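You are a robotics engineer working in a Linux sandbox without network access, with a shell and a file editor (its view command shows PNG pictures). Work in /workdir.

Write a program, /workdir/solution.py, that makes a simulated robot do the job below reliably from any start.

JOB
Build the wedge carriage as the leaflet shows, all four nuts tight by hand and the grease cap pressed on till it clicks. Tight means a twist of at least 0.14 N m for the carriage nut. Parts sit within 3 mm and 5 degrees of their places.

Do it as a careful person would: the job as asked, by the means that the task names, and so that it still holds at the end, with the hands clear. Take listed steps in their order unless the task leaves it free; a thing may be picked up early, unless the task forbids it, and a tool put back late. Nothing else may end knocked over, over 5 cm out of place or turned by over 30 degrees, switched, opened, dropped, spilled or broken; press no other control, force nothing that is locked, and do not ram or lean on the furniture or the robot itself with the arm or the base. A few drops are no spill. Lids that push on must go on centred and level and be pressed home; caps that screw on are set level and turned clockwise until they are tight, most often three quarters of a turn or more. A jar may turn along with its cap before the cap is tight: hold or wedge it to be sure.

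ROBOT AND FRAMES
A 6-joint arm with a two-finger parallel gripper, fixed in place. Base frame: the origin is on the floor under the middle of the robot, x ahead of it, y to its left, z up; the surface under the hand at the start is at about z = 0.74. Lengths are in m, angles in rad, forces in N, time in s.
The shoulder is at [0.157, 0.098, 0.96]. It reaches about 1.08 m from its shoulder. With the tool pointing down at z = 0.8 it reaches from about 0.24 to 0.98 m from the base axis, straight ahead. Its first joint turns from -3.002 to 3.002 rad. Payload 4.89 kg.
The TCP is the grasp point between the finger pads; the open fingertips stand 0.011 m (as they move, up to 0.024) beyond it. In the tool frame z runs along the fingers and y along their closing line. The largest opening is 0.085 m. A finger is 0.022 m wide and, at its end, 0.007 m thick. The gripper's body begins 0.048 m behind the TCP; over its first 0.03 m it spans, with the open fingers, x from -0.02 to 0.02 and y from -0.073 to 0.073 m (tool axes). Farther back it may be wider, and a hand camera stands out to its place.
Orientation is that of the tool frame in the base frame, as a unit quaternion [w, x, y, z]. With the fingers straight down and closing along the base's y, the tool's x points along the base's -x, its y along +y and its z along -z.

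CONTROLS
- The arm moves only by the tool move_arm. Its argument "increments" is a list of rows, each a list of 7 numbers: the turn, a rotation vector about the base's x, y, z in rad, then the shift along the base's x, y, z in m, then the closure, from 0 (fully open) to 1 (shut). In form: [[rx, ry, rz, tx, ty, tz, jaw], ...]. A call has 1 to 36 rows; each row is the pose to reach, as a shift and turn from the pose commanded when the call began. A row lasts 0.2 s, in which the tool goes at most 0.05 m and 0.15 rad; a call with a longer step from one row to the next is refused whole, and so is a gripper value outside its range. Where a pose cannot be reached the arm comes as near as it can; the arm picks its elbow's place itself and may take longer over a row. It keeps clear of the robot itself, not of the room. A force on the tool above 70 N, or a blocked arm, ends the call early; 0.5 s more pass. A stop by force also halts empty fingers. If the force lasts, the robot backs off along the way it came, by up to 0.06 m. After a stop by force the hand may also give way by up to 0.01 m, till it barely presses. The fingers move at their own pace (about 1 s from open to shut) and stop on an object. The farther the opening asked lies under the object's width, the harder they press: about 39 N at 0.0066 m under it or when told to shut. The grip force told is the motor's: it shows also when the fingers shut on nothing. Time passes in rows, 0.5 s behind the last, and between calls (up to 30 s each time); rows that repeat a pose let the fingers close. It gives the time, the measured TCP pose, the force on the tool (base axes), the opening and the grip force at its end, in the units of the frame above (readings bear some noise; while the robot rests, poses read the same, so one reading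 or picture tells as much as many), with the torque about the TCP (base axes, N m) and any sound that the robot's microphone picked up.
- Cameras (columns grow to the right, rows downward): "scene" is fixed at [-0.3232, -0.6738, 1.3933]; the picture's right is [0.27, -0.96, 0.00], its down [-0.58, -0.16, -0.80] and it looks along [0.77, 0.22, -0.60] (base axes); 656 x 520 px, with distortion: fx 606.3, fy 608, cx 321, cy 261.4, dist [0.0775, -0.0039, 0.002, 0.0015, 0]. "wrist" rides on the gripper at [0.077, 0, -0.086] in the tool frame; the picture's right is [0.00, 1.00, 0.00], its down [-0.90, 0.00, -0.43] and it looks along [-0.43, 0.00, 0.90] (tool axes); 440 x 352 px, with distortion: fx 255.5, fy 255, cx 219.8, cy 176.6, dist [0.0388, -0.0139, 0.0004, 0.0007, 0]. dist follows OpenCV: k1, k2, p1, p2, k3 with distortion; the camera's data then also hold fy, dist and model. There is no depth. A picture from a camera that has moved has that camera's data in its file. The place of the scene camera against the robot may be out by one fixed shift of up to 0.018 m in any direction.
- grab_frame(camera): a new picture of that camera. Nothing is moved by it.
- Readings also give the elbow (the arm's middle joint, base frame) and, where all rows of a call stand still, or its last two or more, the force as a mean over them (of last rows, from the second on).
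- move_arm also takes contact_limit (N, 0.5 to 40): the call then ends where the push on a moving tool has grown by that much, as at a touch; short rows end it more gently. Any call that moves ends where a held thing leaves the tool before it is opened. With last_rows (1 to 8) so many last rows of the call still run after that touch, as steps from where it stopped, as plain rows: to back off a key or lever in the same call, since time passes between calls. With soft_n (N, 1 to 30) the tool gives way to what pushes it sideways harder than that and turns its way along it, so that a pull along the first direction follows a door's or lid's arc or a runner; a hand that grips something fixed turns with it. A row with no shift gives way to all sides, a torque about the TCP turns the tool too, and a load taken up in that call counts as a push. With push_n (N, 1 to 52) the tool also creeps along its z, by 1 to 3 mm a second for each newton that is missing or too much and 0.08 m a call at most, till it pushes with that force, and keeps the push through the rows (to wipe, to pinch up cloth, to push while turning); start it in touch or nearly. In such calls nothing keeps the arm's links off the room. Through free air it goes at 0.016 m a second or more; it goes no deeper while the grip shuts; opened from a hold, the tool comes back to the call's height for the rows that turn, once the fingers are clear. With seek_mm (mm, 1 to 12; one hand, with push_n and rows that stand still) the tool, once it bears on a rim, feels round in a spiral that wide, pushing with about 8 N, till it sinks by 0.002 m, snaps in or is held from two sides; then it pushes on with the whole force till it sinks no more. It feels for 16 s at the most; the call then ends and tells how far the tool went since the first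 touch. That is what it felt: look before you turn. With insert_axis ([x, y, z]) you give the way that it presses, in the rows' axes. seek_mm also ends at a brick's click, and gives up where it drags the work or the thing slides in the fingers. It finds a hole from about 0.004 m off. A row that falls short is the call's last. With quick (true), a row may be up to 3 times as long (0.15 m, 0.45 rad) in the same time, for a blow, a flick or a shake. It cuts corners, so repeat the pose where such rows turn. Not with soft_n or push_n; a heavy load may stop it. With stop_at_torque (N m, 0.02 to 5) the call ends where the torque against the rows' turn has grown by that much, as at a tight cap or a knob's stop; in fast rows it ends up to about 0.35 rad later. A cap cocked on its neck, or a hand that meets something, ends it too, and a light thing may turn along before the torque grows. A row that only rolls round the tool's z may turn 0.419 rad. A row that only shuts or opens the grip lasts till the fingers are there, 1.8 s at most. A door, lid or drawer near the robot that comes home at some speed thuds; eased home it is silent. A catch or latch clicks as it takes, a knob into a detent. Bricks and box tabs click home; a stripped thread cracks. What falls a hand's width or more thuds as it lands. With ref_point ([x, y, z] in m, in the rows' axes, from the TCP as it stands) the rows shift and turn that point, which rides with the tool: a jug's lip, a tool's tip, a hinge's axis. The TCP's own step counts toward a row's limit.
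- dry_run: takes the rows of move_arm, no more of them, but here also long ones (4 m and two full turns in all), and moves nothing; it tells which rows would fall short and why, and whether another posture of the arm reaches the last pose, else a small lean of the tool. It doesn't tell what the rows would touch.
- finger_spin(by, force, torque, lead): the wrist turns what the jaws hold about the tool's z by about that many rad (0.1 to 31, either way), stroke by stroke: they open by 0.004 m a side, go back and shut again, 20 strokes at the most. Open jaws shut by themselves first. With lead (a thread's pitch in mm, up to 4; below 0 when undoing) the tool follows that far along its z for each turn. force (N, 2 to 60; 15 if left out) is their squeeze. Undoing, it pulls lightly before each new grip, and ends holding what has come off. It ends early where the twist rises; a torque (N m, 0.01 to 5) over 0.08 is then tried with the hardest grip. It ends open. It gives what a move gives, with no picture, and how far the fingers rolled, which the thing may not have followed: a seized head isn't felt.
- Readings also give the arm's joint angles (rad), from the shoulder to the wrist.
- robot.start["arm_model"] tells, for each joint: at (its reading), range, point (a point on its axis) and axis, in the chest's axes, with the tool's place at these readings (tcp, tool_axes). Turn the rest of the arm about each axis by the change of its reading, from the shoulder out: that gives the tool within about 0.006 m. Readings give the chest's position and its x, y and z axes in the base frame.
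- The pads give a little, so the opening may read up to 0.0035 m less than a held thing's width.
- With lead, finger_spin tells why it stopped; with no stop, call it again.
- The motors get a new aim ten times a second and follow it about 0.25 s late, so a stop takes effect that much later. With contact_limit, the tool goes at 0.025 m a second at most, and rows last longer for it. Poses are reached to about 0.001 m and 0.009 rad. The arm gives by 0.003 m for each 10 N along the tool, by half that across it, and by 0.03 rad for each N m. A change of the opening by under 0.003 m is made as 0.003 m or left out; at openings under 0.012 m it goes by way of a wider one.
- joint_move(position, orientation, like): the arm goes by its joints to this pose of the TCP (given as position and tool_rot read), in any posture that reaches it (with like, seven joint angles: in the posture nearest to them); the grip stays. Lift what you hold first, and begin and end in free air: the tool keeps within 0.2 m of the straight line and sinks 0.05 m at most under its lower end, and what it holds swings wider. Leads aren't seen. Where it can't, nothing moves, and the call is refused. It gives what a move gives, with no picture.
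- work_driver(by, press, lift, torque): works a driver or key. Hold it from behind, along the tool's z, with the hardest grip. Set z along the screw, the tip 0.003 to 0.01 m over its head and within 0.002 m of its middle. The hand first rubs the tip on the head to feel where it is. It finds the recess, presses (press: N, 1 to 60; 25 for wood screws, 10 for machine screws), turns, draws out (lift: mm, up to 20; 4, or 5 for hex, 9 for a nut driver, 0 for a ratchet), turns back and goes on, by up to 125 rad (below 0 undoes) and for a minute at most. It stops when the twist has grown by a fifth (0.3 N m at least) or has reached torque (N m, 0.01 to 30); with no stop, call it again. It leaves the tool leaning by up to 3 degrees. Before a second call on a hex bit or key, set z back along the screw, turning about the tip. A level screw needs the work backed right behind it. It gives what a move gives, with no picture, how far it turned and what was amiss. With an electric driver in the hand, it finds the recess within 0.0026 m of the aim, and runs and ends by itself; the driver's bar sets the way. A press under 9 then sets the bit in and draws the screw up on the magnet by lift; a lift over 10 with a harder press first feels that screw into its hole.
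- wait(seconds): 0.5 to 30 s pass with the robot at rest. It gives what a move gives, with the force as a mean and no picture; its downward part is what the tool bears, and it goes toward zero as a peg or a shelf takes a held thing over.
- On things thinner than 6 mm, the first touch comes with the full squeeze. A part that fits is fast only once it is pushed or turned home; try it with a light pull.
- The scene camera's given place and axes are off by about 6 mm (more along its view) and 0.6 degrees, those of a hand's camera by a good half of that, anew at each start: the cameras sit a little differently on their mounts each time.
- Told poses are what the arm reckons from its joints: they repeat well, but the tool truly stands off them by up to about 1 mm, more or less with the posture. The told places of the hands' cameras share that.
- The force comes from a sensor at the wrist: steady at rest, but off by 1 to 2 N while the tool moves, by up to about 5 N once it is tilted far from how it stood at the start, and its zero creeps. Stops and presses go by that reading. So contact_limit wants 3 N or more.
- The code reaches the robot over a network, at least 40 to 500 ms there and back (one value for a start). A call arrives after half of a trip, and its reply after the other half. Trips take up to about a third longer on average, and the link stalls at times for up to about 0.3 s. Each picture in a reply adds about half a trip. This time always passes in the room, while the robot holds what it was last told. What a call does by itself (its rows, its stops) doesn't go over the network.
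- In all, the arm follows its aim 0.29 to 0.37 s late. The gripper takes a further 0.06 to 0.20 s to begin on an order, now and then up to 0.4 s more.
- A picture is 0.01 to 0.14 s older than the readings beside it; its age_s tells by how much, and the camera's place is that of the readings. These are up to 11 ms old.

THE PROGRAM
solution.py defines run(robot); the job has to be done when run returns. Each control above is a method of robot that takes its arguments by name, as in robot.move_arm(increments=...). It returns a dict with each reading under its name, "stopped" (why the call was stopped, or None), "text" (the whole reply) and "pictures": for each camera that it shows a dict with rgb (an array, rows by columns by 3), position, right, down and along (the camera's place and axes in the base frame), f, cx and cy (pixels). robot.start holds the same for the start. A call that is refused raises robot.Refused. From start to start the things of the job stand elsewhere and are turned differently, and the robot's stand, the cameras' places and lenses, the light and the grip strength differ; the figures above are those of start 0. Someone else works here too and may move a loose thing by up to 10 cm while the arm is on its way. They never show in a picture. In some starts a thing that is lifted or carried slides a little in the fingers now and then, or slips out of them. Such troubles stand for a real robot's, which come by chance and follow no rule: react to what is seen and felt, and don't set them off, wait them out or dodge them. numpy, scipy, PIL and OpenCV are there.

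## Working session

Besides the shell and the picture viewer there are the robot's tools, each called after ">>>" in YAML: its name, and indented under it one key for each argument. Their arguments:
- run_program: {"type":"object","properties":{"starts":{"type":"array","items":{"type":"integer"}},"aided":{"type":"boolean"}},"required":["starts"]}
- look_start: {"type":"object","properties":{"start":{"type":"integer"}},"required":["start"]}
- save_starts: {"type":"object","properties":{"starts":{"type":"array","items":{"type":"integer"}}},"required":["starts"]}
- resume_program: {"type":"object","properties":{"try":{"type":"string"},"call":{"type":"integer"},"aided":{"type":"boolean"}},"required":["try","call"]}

Start 0 reads:
time: 0.0
position: [0.4987, -0.2464, 1.0085]
tool_rot: [0.0, 0.0, 1.0, 0.0]
contact_force: [0.0, 0.0, 0.0]
moment: [0.0, 0.0, 0.0]
width: 0.0851
finger_force: 0.0
joint angles: [-0.78, 0.04, 0.0, 1.88, 1.92, 1.571, -0.782]
elbow: [0.077, -0.0071, 1.3851]
chest position: [-0.0002, -0.0001, 0.9601]
chest axes: [[1.0, 0.0, 0.0], [0.0, 1.0, 0.0], [0.0, 0.0, 1.0]]
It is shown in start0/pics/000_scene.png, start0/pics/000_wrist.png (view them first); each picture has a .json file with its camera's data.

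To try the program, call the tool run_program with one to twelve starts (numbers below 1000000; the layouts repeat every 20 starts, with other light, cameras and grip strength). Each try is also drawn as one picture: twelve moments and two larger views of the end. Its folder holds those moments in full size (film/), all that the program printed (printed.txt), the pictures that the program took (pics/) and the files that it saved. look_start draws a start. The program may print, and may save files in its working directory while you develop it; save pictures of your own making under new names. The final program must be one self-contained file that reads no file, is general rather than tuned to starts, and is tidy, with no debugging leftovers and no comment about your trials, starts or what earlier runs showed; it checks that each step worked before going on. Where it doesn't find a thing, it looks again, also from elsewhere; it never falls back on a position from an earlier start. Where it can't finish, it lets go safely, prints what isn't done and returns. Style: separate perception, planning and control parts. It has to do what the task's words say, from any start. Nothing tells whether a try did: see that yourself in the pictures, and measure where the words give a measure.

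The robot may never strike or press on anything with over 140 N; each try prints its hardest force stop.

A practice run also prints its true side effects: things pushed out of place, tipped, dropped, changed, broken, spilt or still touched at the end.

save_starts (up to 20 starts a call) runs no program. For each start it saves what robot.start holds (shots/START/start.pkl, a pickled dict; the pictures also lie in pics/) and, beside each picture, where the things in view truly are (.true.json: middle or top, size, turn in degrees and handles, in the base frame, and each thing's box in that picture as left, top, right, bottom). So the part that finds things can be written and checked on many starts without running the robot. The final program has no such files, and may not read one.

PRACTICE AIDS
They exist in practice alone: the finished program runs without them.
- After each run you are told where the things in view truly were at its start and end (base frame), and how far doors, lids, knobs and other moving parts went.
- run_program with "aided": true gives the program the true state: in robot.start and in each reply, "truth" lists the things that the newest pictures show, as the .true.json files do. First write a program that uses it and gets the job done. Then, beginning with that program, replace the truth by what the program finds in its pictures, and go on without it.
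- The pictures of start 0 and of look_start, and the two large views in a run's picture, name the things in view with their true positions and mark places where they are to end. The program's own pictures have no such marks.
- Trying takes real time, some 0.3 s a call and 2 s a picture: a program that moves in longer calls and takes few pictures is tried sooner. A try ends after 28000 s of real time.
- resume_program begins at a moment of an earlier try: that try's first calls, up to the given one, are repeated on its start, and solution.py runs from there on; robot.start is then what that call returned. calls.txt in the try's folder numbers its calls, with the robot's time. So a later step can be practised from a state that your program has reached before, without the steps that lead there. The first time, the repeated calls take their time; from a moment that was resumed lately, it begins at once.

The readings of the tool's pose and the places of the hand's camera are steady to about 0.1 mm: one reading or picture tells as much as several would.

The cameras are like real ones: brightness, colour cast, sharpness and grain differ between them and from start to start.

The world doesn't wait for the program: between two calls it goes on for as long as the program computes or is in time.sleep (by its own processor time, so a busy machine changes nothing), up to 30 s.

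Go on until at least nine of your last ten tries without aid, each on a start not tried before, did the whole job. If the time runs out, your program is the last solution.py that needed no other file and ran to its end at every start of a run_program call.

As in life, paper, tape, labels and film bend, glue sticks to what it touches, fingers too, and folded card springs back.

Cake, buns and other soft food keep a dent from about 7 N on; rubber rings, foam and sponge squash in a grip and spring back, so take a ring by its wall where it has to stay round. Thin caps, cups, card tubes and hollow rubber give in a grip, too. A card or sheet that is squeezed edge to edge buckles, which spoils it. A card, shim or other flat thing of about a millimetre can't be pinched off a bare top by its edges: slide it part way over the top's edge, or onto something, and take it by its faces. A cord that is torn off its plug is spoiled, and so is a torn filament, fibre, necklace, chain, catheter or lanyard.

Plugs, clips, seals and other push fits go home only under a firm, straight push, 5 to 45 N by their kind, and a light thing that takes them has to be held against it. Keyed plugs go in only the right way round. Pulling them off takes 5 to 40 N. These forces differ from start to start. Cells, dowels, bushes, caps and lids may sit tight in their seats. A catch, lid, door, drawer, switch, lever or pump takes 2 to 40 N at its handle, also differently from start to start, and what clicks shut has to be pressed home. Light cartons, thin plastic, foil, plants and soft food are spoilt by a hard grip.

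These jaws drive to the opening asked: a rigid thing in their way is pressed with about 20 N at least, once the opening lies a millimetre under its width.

```bash
cd /workdir; ls -laR . | head -50; cat start0/pics/*.json; nproc; python3 -V
```

```text
.:
total 16
drwxr-xr-x  4 agent agent 4096 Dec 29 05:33 .
drwxr-xr-x 22 root  root  4096 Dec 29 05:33 ..
drwxr-xr-x  2 agent agent 4096 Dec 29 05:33 pics
drwxr-xr-x  3 agent agent 4096 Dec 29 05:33 start0

./pics:
total 8
drwxr-xr-x 2 agent agent 4096 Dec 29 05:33 .
drwxr-xr-x 4 agent agent 4096 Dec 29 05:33 ..

./start0:
total 12
drwxr-xr-x 3 agent agent 4096 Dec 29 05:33 .
drwxr-xr-x 4 agent agent 4096 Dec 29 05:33 ..
drwxr-xr-x 2 agent agent 4096 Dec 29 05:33 pics

./start0/pics:
total 776
drwxr-xr-x 2 agent agent   4096 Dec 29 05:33 .
drwxr-xr-x 3 agent agent   4096 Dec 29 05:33 ..
-rw-r--r-- 1 agent agent    277 Jan  1  1970 000_scene.json
-rw-r--r-- 1 agent agent 563143 Jan  1  1970 000_scene.png
-rw-r--r-- 1 agent agent    275 Jan  1  1970 000_wrist.json
-rw-r--r-- 1 agent agent 211518 Jan  1  1970 000_wrist.png
{"position": [-0.3232, -0.6738, 1.3933], "right": [0.2721, -0.9623, 0.0], "down": [-0.5766, -0.1631, -0.8006], "along": [0.7704, 0.2178, -0.5992], "f": 606.3, "cx": 321.0, "cy": 261.4, "fy": 608.0, "dist": [0.0775, -0.0039, 0.002, 0.0015, 0], "model": "radial", "age_s": 0.037}{"position": [0.4224, -0.2458, 1.0941], "right": [-0.0001, 1.0, 0.0003], "down": [0.9031, -0.0001, 0.4295], "along": [0.4295, 0.0003, -0.9031], "f": 255.5, "cx": 219.8, "cy": 176.6, "fy": 255.0, "dist": [0.0388, -0.0139, 0.0004, 0.0007, 0], "model": "radial", "age_s": 0.051}2
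Python 3.13.15
```

View /workdir/start0/pics/000_scene.png

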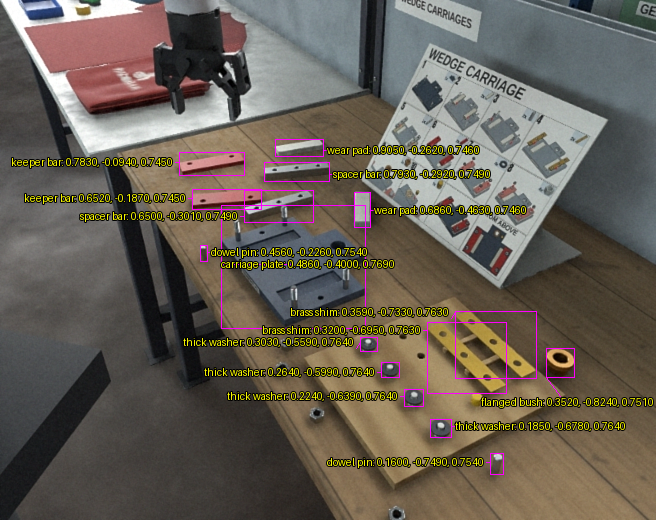

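View /workdir/start0/pics/000_wrist.png

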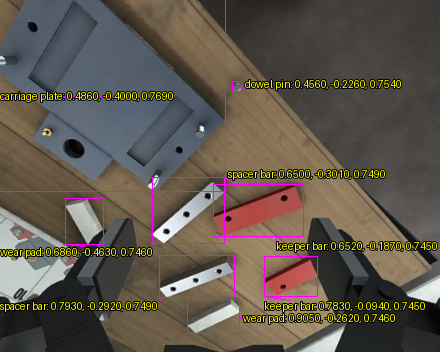

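>>> save_starts:
  starts: [0,1,2,3,4,5,6,7,8,9,10,11,12,13,14,15,16,17,18,19]

```text
shots/0: start.pkl, pics/000_scene.true.json, pics/000_wrist.true.json
shots/1: start.pkl, pics/000_scene.true.json, pics/000_wrist.true.json
shots/2: start.pkl, pics/000_scene.true.json, pics/000_wrist.true.json
shots/3: start.pkl, pics/000_scene.true.json, pics/000_wrist.true.json
shots/4: start.pkl, pics/000_scene.true.json, pics/000_wrist.true.json
shots/5: start.pkl, pics/000_scene.true.json, pics/000_wrist.true.json
shots/6: start.pkl, pics/000_scene.true.json, pics/000_wrist.true.json
shots/7: start.pkl, pics/000_scene.true.json, pics/000_wrist.true.json
shots/8: start.pkl, pics/000_scene.true.json, pics/000_wrist.true.json
shots/9: start.pkl, pics/000_scene.true.json, pics/000_wrist.true.json
shots/10: start.pkl, pics/000_scene.true.json, pics/000_wrist.true.json
shots/11: start.pkl, pics/000_scene.true.json, pics/000_wrist.true.json
shots/12: start.pkl, pics/000_scene.true.json, pics/000_wrist.true.json
shots/13: start.pkl, pics/000_scene.true.json, pics/000_wrist.true.json
shots/14: start.pkl, pics/000_scene.true.json, pics/000_wrist.true.json
shots/15: start.pkl, pics/000_scene.true.json, pics/000_wrist.true.json
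shots/16: start.pkl, pics/000_scene.true.json, pics/000_wrist.true.json
shots/17: start.pkl, pics/000_scene.true.json, pics/000_wrist.true.json
shots/18: start.pkl, pics/000_scene.true.json, pics/000_wrist.true.json
shots/19: start.pkl, pics/000_scene.true.json, pics/000_wrist.true.json
```

```bash
cd /workdir; ls -la shots/0 shots/0/pics; cat shots/0/pics/000_scene.true.json; echo; cat shots/0/pics/000_wrist.true.json; echo; python3 -c "
import pickle
d=pickle.load(open('shots/0/start.pkl','rb'))
for k,v in d.items():
    if k=='pictures':
        for c,p in v.items():
            print(c,{a:(b if a!='rgb' else b.shape) for a,b in p.items()})
    else: print(k,v)
"; pip list 2>/dev/null
```

```text
shots/0:
total 1468
drwxr-xr-x  3 agent agent    4096 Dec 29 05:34 .
drwxr-xr-x 22 agent agent    4096 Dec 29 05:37 ..
drwxr-xr-x  2 agent agent    4096 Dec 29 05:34 pics
-rw-r--r--  1 agent agent 1490910 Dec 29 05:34 start.pkl

shots/0/pics:
total 776
drwxr-xr-x 2 agent agent   4096 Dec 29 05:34 .
drwxr-xr-x 3 agent agent   4096 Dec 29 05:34 ..
-rw-r--r-- 1 agent agent    277 Jan  1  1970 000_scene.json
-rw-r--r-- 1 agent agent 557404 Jan  1  1970 000_scene.png
-rw-r--r-- 1 agent agent   2772 Jan  1  1970 000_scene.true.json
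-rw-r--r-- 1 agent agent    275 Jan  1  1970 000_wrist.json
-rw-r--r-- 1 agent agent 207891 Jan  1  1970 000_wrist.png
-rw-r--r-- 1 agent agent   2535 Jan  1  1970 000_wrist.true.json
{"time_s": 0.0, "things": [{"name": "carriage plate", "centre": [0.486, -0.4, 0.769], "size": [0.25, 0.2, 0.059], "yaw": -134.0, "tilt": 0, "foot_top_z": [0.74, 0.799], "box": [221, 205, 365, 328]}, {"name": "wear pad", "centre": [0.686, -0.463, 0.746], "size": [0.03, 0.11, 0.013], "yaw": -77.0, "tilt": 0, "foot_top_z": [0.74, 0.753], "box": [354, 192, 370, 227]}, {"name": "dowel pin", "centre": [0.456, -0.226, 0.754], "size": [0.01, 0.01, 0.028], "yaw": -49.0, "tilt": 0, "foot_top_z": [0.74, 0.768], "box": [200, 245, 207, 261]}, {"name": "brass shim", "centre": [0.32, -0.695, 0.763], "size": [0.026, 0.14, 0.002], "yaw": -45.0, "tilt": 0, "foot_top_z": [0.762, 0.763], "box": [427, 322, 506, 393]}, {"name": "spacer bar", "centre": [0.65, -0.301, 0.749], "size": [0.026, 0.14, 0.018], "yaw": -136.0, "tilt": 0, "foot_top_z": [0.74, 0.758], "box": [244, 190, 313, 222]}, {"name": "keeper bar", "centre": [0.652, -0.187, 0.745], "size": [0.042, 0.14, 0.01], "yaw": -156.0, "tilt": 0, "foot_top_z": [0.74, 0.75], "box": [192, 189, 261, 209]}, {"name": "thick washer", "centre": [0.303, -0.559, 0.764], "size": [0.025, 0.025, 0.004], "yaw": -135.0, "tilt": 0, "foot_top_z": [0.762, 0.766], "box": [360, 337, 377, 351]}, {"name": "thick washer", "centre": [0.264, -0.599, 0.764], "size": [0.025, 0.025, 0.004], "yaw": -135.0, "tilt": 0, "foot_top_z": [0.762, 0.766], "box": [381, 362, 399, 377]}, {"name": "wear pad", "centre": [0.905, -0.262, 0.746], "size": [0.03, 0.11, 0.013], "yaw": -145.0, "tilt": 0, "foot_top_z": [0.74, 0.753], "box": [275, 139, 323, 156]}, {"name": "dowel pin", "centre": [0.16, -0.749, 0.754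], "size": [0.01, 0.01, 0.028], "yaw": 44.0, "tilt": 0, "foot_top_z": [0.74, 0.768], "box": [490, 453, 503, 474]}, {"name": "brass shim", "centre": [0.359, -0.733, 0.763], "size": [0.026, 0.14, 0.002], "yaw": -45.0, "tilt": 0, "foot_top_z": [0.762, 0.763], "box": [455, 311, 536, 378]}, {"name": "spacer bar", "centre": [0.793, -0.292, 0.749], "size": [0.026, 0.14, 0.018], "yaw": 27.0, "tilt": 0, "foot_top_z": [0.74, 0.758], "box": [264, 162, 329, 181]}, {"name": "keeper bar", "centre": [0.783, -0.094, 0.745], "size": [0.042, 0.14, 0.01], "yaw": 37.0, "tilt": 0, "foot_top_z": [0.74, 0.75], "box": [179, 152, 244, 175]}, {"name": "thick washer", "centre": [0.224, -0.639, 0.764], "size": [0.025, 0.025, 0.004], "yaw": -135.0, "tilt": 0, "foot_top_z": [0.762, 0.766], "box": [404, 389, 423, 406]}, {"name": "thick washer", "centre": [0.185, -0.678, 0.764], "size": [0.025, 0.025, 0.004], "yaw": -135.0, "tilt": 0, "foot_top_z": [0.762, 0.766], "box": [430, 419, 451, 437]}, {"name": "flanged bush", "centre": [0.352, -0.824, 0.751], "size": [0.036, 0.036, 0.023], "yaw": 110.0, "tilt": 0, "foot_top_z": [0.74, 0.763], "box": [546, 348, 574, 377]}]}
{"time_s": 0.0, "things": [{"name": "carriage plate", "centre": [0.486, -0.4, 0.769], "size": [0.25, 0.2, 0.059], "yaw": -134.0, "tilt": 0, "foot_top_z": [0.74, 0.799], "box": [-6, -3, 225, 191]}, {"name": "wear pad", "centre": [0.686, -0.463, 0.746], "size": [0.03, 0.11, 0.013], "yaw": -77.0, "tilt": 0, "foot_top_z": [0.74, 0.753], "box": [65, 198, 103, 244]}, {"name": "dowel pin", "centre": [0.456, -0.226, 0.754], "size": [0.01, 0.01, 0.028], "yaw": -49.0, "tilt": 0, "foot_top_z": [0.74, 0.768], "box": [232, 81, 241, 91]}, {"name": "brass shim", "centre": [0.32, -0.695, 0.763], "size": [0.026, 0.14, 0.002], "yaw": -45.0, "tilt": 0, "foot_top_z":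 [0.762, 0.763]}, {"name": "spacer bar", "centre": [0.65, -0.301, 0.749], "size": [0.026, 0.14, 0.018], "yaw": -136.0, "tilt": 0, "foot_top_z": [0.74, 0.758], "box": [152, 177, 224, 243]}, {"name": "keeper bar", "centre": [0.652, -0.187, 0.745], "size": [0.042, 0.14, 0.01], "yaw": -156.0, "tilt": 0, "foot_top_z": [0.74, 0.75], "box": [213, 184, 303, 236]}, {"name": "thick washer", "centre": [0.303, -0.559, 0.764], "size": [0.025, 0.025, 0.004], "yaw": -135.0, "tilt": 0, "foot_top_z": [0.762, 0.766]}, {"name": "thick washer", "centre": [0.264, -0.599, 0.764], "size": [0.025, 0.025, 0.004], "yaw": -135.0, "tilt": 0, "foot_top_z": [0.762, 0.766]}, {"name": "wear pad", "centre": [0.905, -0.262, 0.746], "size": [0.03, 0.11, 0.013], "yaw": -145.0, "tilt": 0, "foot_top_z": [0.74, 0.753], "box": [187, 299, 239, 333]}, {"name": "dowel pin", "centre": [0.16, -0.749, 0.754], "size": [0.01, 0.01, 0.028], "yaw": 44.0, "tilt": 0, "foot_top_z": [0.74, 0.768]}, {"name": "brass shim", "centre": [0.359, -0.733, 0.763], "size": [0.026, 0.14, 0.002], "yaw": -45.0, "tilt": 0, "foot_top_z": [0.762, 0.763]}, {"name": "spacer bar", "centre": [0.793, -0.292, 0.749], "size": [0.026, 0.14, 0.018], "yaw": 27.0, "tilt": 0, "foot_top_z": [0.74, 0.758], "box": [159, 255, 234, 297]}, {"name": "keeper bar", "centre": [0.783, -0.094, 0.745], "size": [0.042, 0.14, 0.01], "yaw": 37.0, "tilt": 0, "foot_top_z": [0.74, 0.75], "box": [264, 256, 317, 296]}, {"name": "thick washer", "centre": [0.224, -0.639, 0.764], "size": [0.025, 0.025, 0.004], "yaw": -135.0, "tilt": 0, "foot_top_z": [0.762, 0.766]}, {"name": "thick washer", "centre": [0.185, -0.678, 0.764], "size": [0.025, 0.025, 0.004], "yaw": -135.0, "tilt": 0, "foot_top_z": [0.762, 0.766]}, {"name": "flanged bush", "centre": [0.352, -0.824, 0.751], "size":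 [0.036, 0.036, 0.023], "yaw": 110.0, "tilt": 0, "foot_top_z": [0.74, 0.763]}]}
stopped None
text time: 0.0
position: [0.4987, -0.2464, 1.0085]
tool_rot: [0.0, 0.0, 1.0, 0.0]
contact_force: [0.0, 0.0, 0.0]
moment: [0.0, 0.0, 0.0]
width: 0.0851
finger_force: 0.0
joint angles: [-0.78, 0.04, 0.0, 1.88, 1.92, 1.571, -0.782]
elbow: [0.077, -0.0071, 1.3851]
chest position: [-0.0002, -0.0001, 0.9601]
chest axes: [[1.0, 0.0, 0.0], [0.0, 1.0, 0.0], [0.0, 0.0, 1.0]]
time 0.0
position [0.4987, -0.2464, 1.0085]
tool_rot [0.0, 0.0, 1.0, 0.0]
contact_force [0.0, 0.0, 0.0]
moment [0.0, 0.0, 0.0]
width 0.0851
finger_force 0.0
joint angles [-0.78, 0.04, 0.0, 1.88, 1.92, 1.571, -0.782]
elbow [0.077, -0.0071, 1.3851]
chest position [-0.0002, -0.0001, 0.9601]
chest axes [[1.0, 0.0, 0.0], [0.0, 1.0, 0.0], [0.0, 0.0, 1.0]]
scene {'position': array([-0.3232, -0.6738,  1.3933]), 'right': array([ 0.2721, -0.9623,  0.    ]), 'down': array([-0.5766, -0.1631, -0.8006]), 'along': array([ 0.7704,  0.2178, -0.5992]), 'f': 606.3, 'cx': 321.0, 'cy': 261.4, 'fy': 608.0, 'dist': array([ 0.0775, -0.0039,  0.002 ,  0.0015,  0.    ]), 'model': 'radial', 'age_s': 0.037, 'rgb': (520, 656, 3)}
wrist {'position': array([ 0.4224, -0.2458,  1.0941]), 'right': array([-1.e-04,  1.e+00,  3.e-04]), 'down': array([ 9.031e-01, -1.000e-04,  4.295e-01]), 'along': array([ 4.295e-01,  3.000e-04, -9.031e-01]), 'f': 255.5, 'cx': 219.8, 'cy': 176.6, 'fy': 255.0, 'dist': array([ 0.0388, -0.0139,  0.0004,  0.0007,  0.    ]), 'model': 'radial', 'age_s': 0.051, 'rgb': (352, 440, 3)}
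arm_model {'at': [-0.78103, 0.03962, 0.0, 1.88024, 1.91951, 1.5708, -0.78121], 'range': [[-2.96706, 2.96706], [-1.65806, 1.95477], [0.0, 0.0], [0.03491, 2.86234], [-1.15192, 4.76475], [-2.96706, 2.96706], [-3.05433, 3.05433]], 'point': [[0.06, 0.0, 0.0], [0.1571, 0.098, 0.0], [0.1571, 0.098, 0.0], [0.0769, -0.0069, 0.4247], [0.3385, -0.2662, 0.2906], [0.4279, -0.176, 0.2906], [0.4989, -0.2464, 0.1906]], 'axis': [[0.0, 0.0, 1.0], [0.704, 0.7102, 0.0], [0.0, 0.0, 0.0], [0.704, 0.7102, 0.0], [-0.704, -0.7102, 0.0], [-0.7102, 0.704, 0.0003], [-0.0002, 0.0002, -1.0]], 'slides': [False, False, False, False, False, False, False], 'tcp': [0.4989, -0.2463, 0.0485], 'tool_axes': [[-1.0, -0.0003, 0.0002], [-0.0003, 1.0, 0.0002], [-0.0002, 0.0002, -1.0]]}
```

```bash
cd /workdir; mkdir -p tmp; python3 -c "
import cv2, numpy as np
im=cv2.imread('shots/0/pics/000_scene.png')
cv2.imwrite('tmp/a.png',cv2.resize(im,None,fx=2,fy=2,interpolation=cv2.INTER_CUBIC))
cv2.imwrite('tmp/b.png',cv2.resize(im[30:300,350:620],None,fx=4,fy=4,interpolation=cv2.INTER_CUBIC))
ims=[cv2.imread(f'shots/{i}/pics/000_scene.png') for i in range(20)]
print([i.shape for i in ims])
for k in range(4):
    r=[np.hstack(ims[k*6+j*3:k*6+j*3+3]) for j in range(2) if len(ims[k*6+j*3:k*6+j*3+3])==3]
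    if r: cv2.imwrite(f'tmp/m{k}.png',np.vstack(r))
"; python3 -c "import scipy,numpy,cv2,PIL; print(scipy.__version__,numpy.__version__,cv2.__version__)"; free -g; df -h .
```

```text
[(520, 656, 3), (520, 656, 3), (520, 656, 3), (520, 656, 3), (520, 656, 3), (520, 656, 3), (520, 656, 3), (520, 656, 3), (520, 656, 3), (520, 656, 3), (520, 656, 3), (520, 656, 3), (520, 656, 3), (520, 656, 3), (520, 656, 3), (520, 656, 3), (520, 656, 3), (520, 656, 3), (520, 656, 3), (520, 656, 3)]
1.16.1 2.3.5 4.12.0
               total        used        free      shared  buff/cache   available
Mem:               3           0           3           0           0           3
Swap:              0           0           0
Filesystem      Size  Used Avail Use% Mounted on
/dev/vda        252G  1.4G   80G   2% /
```

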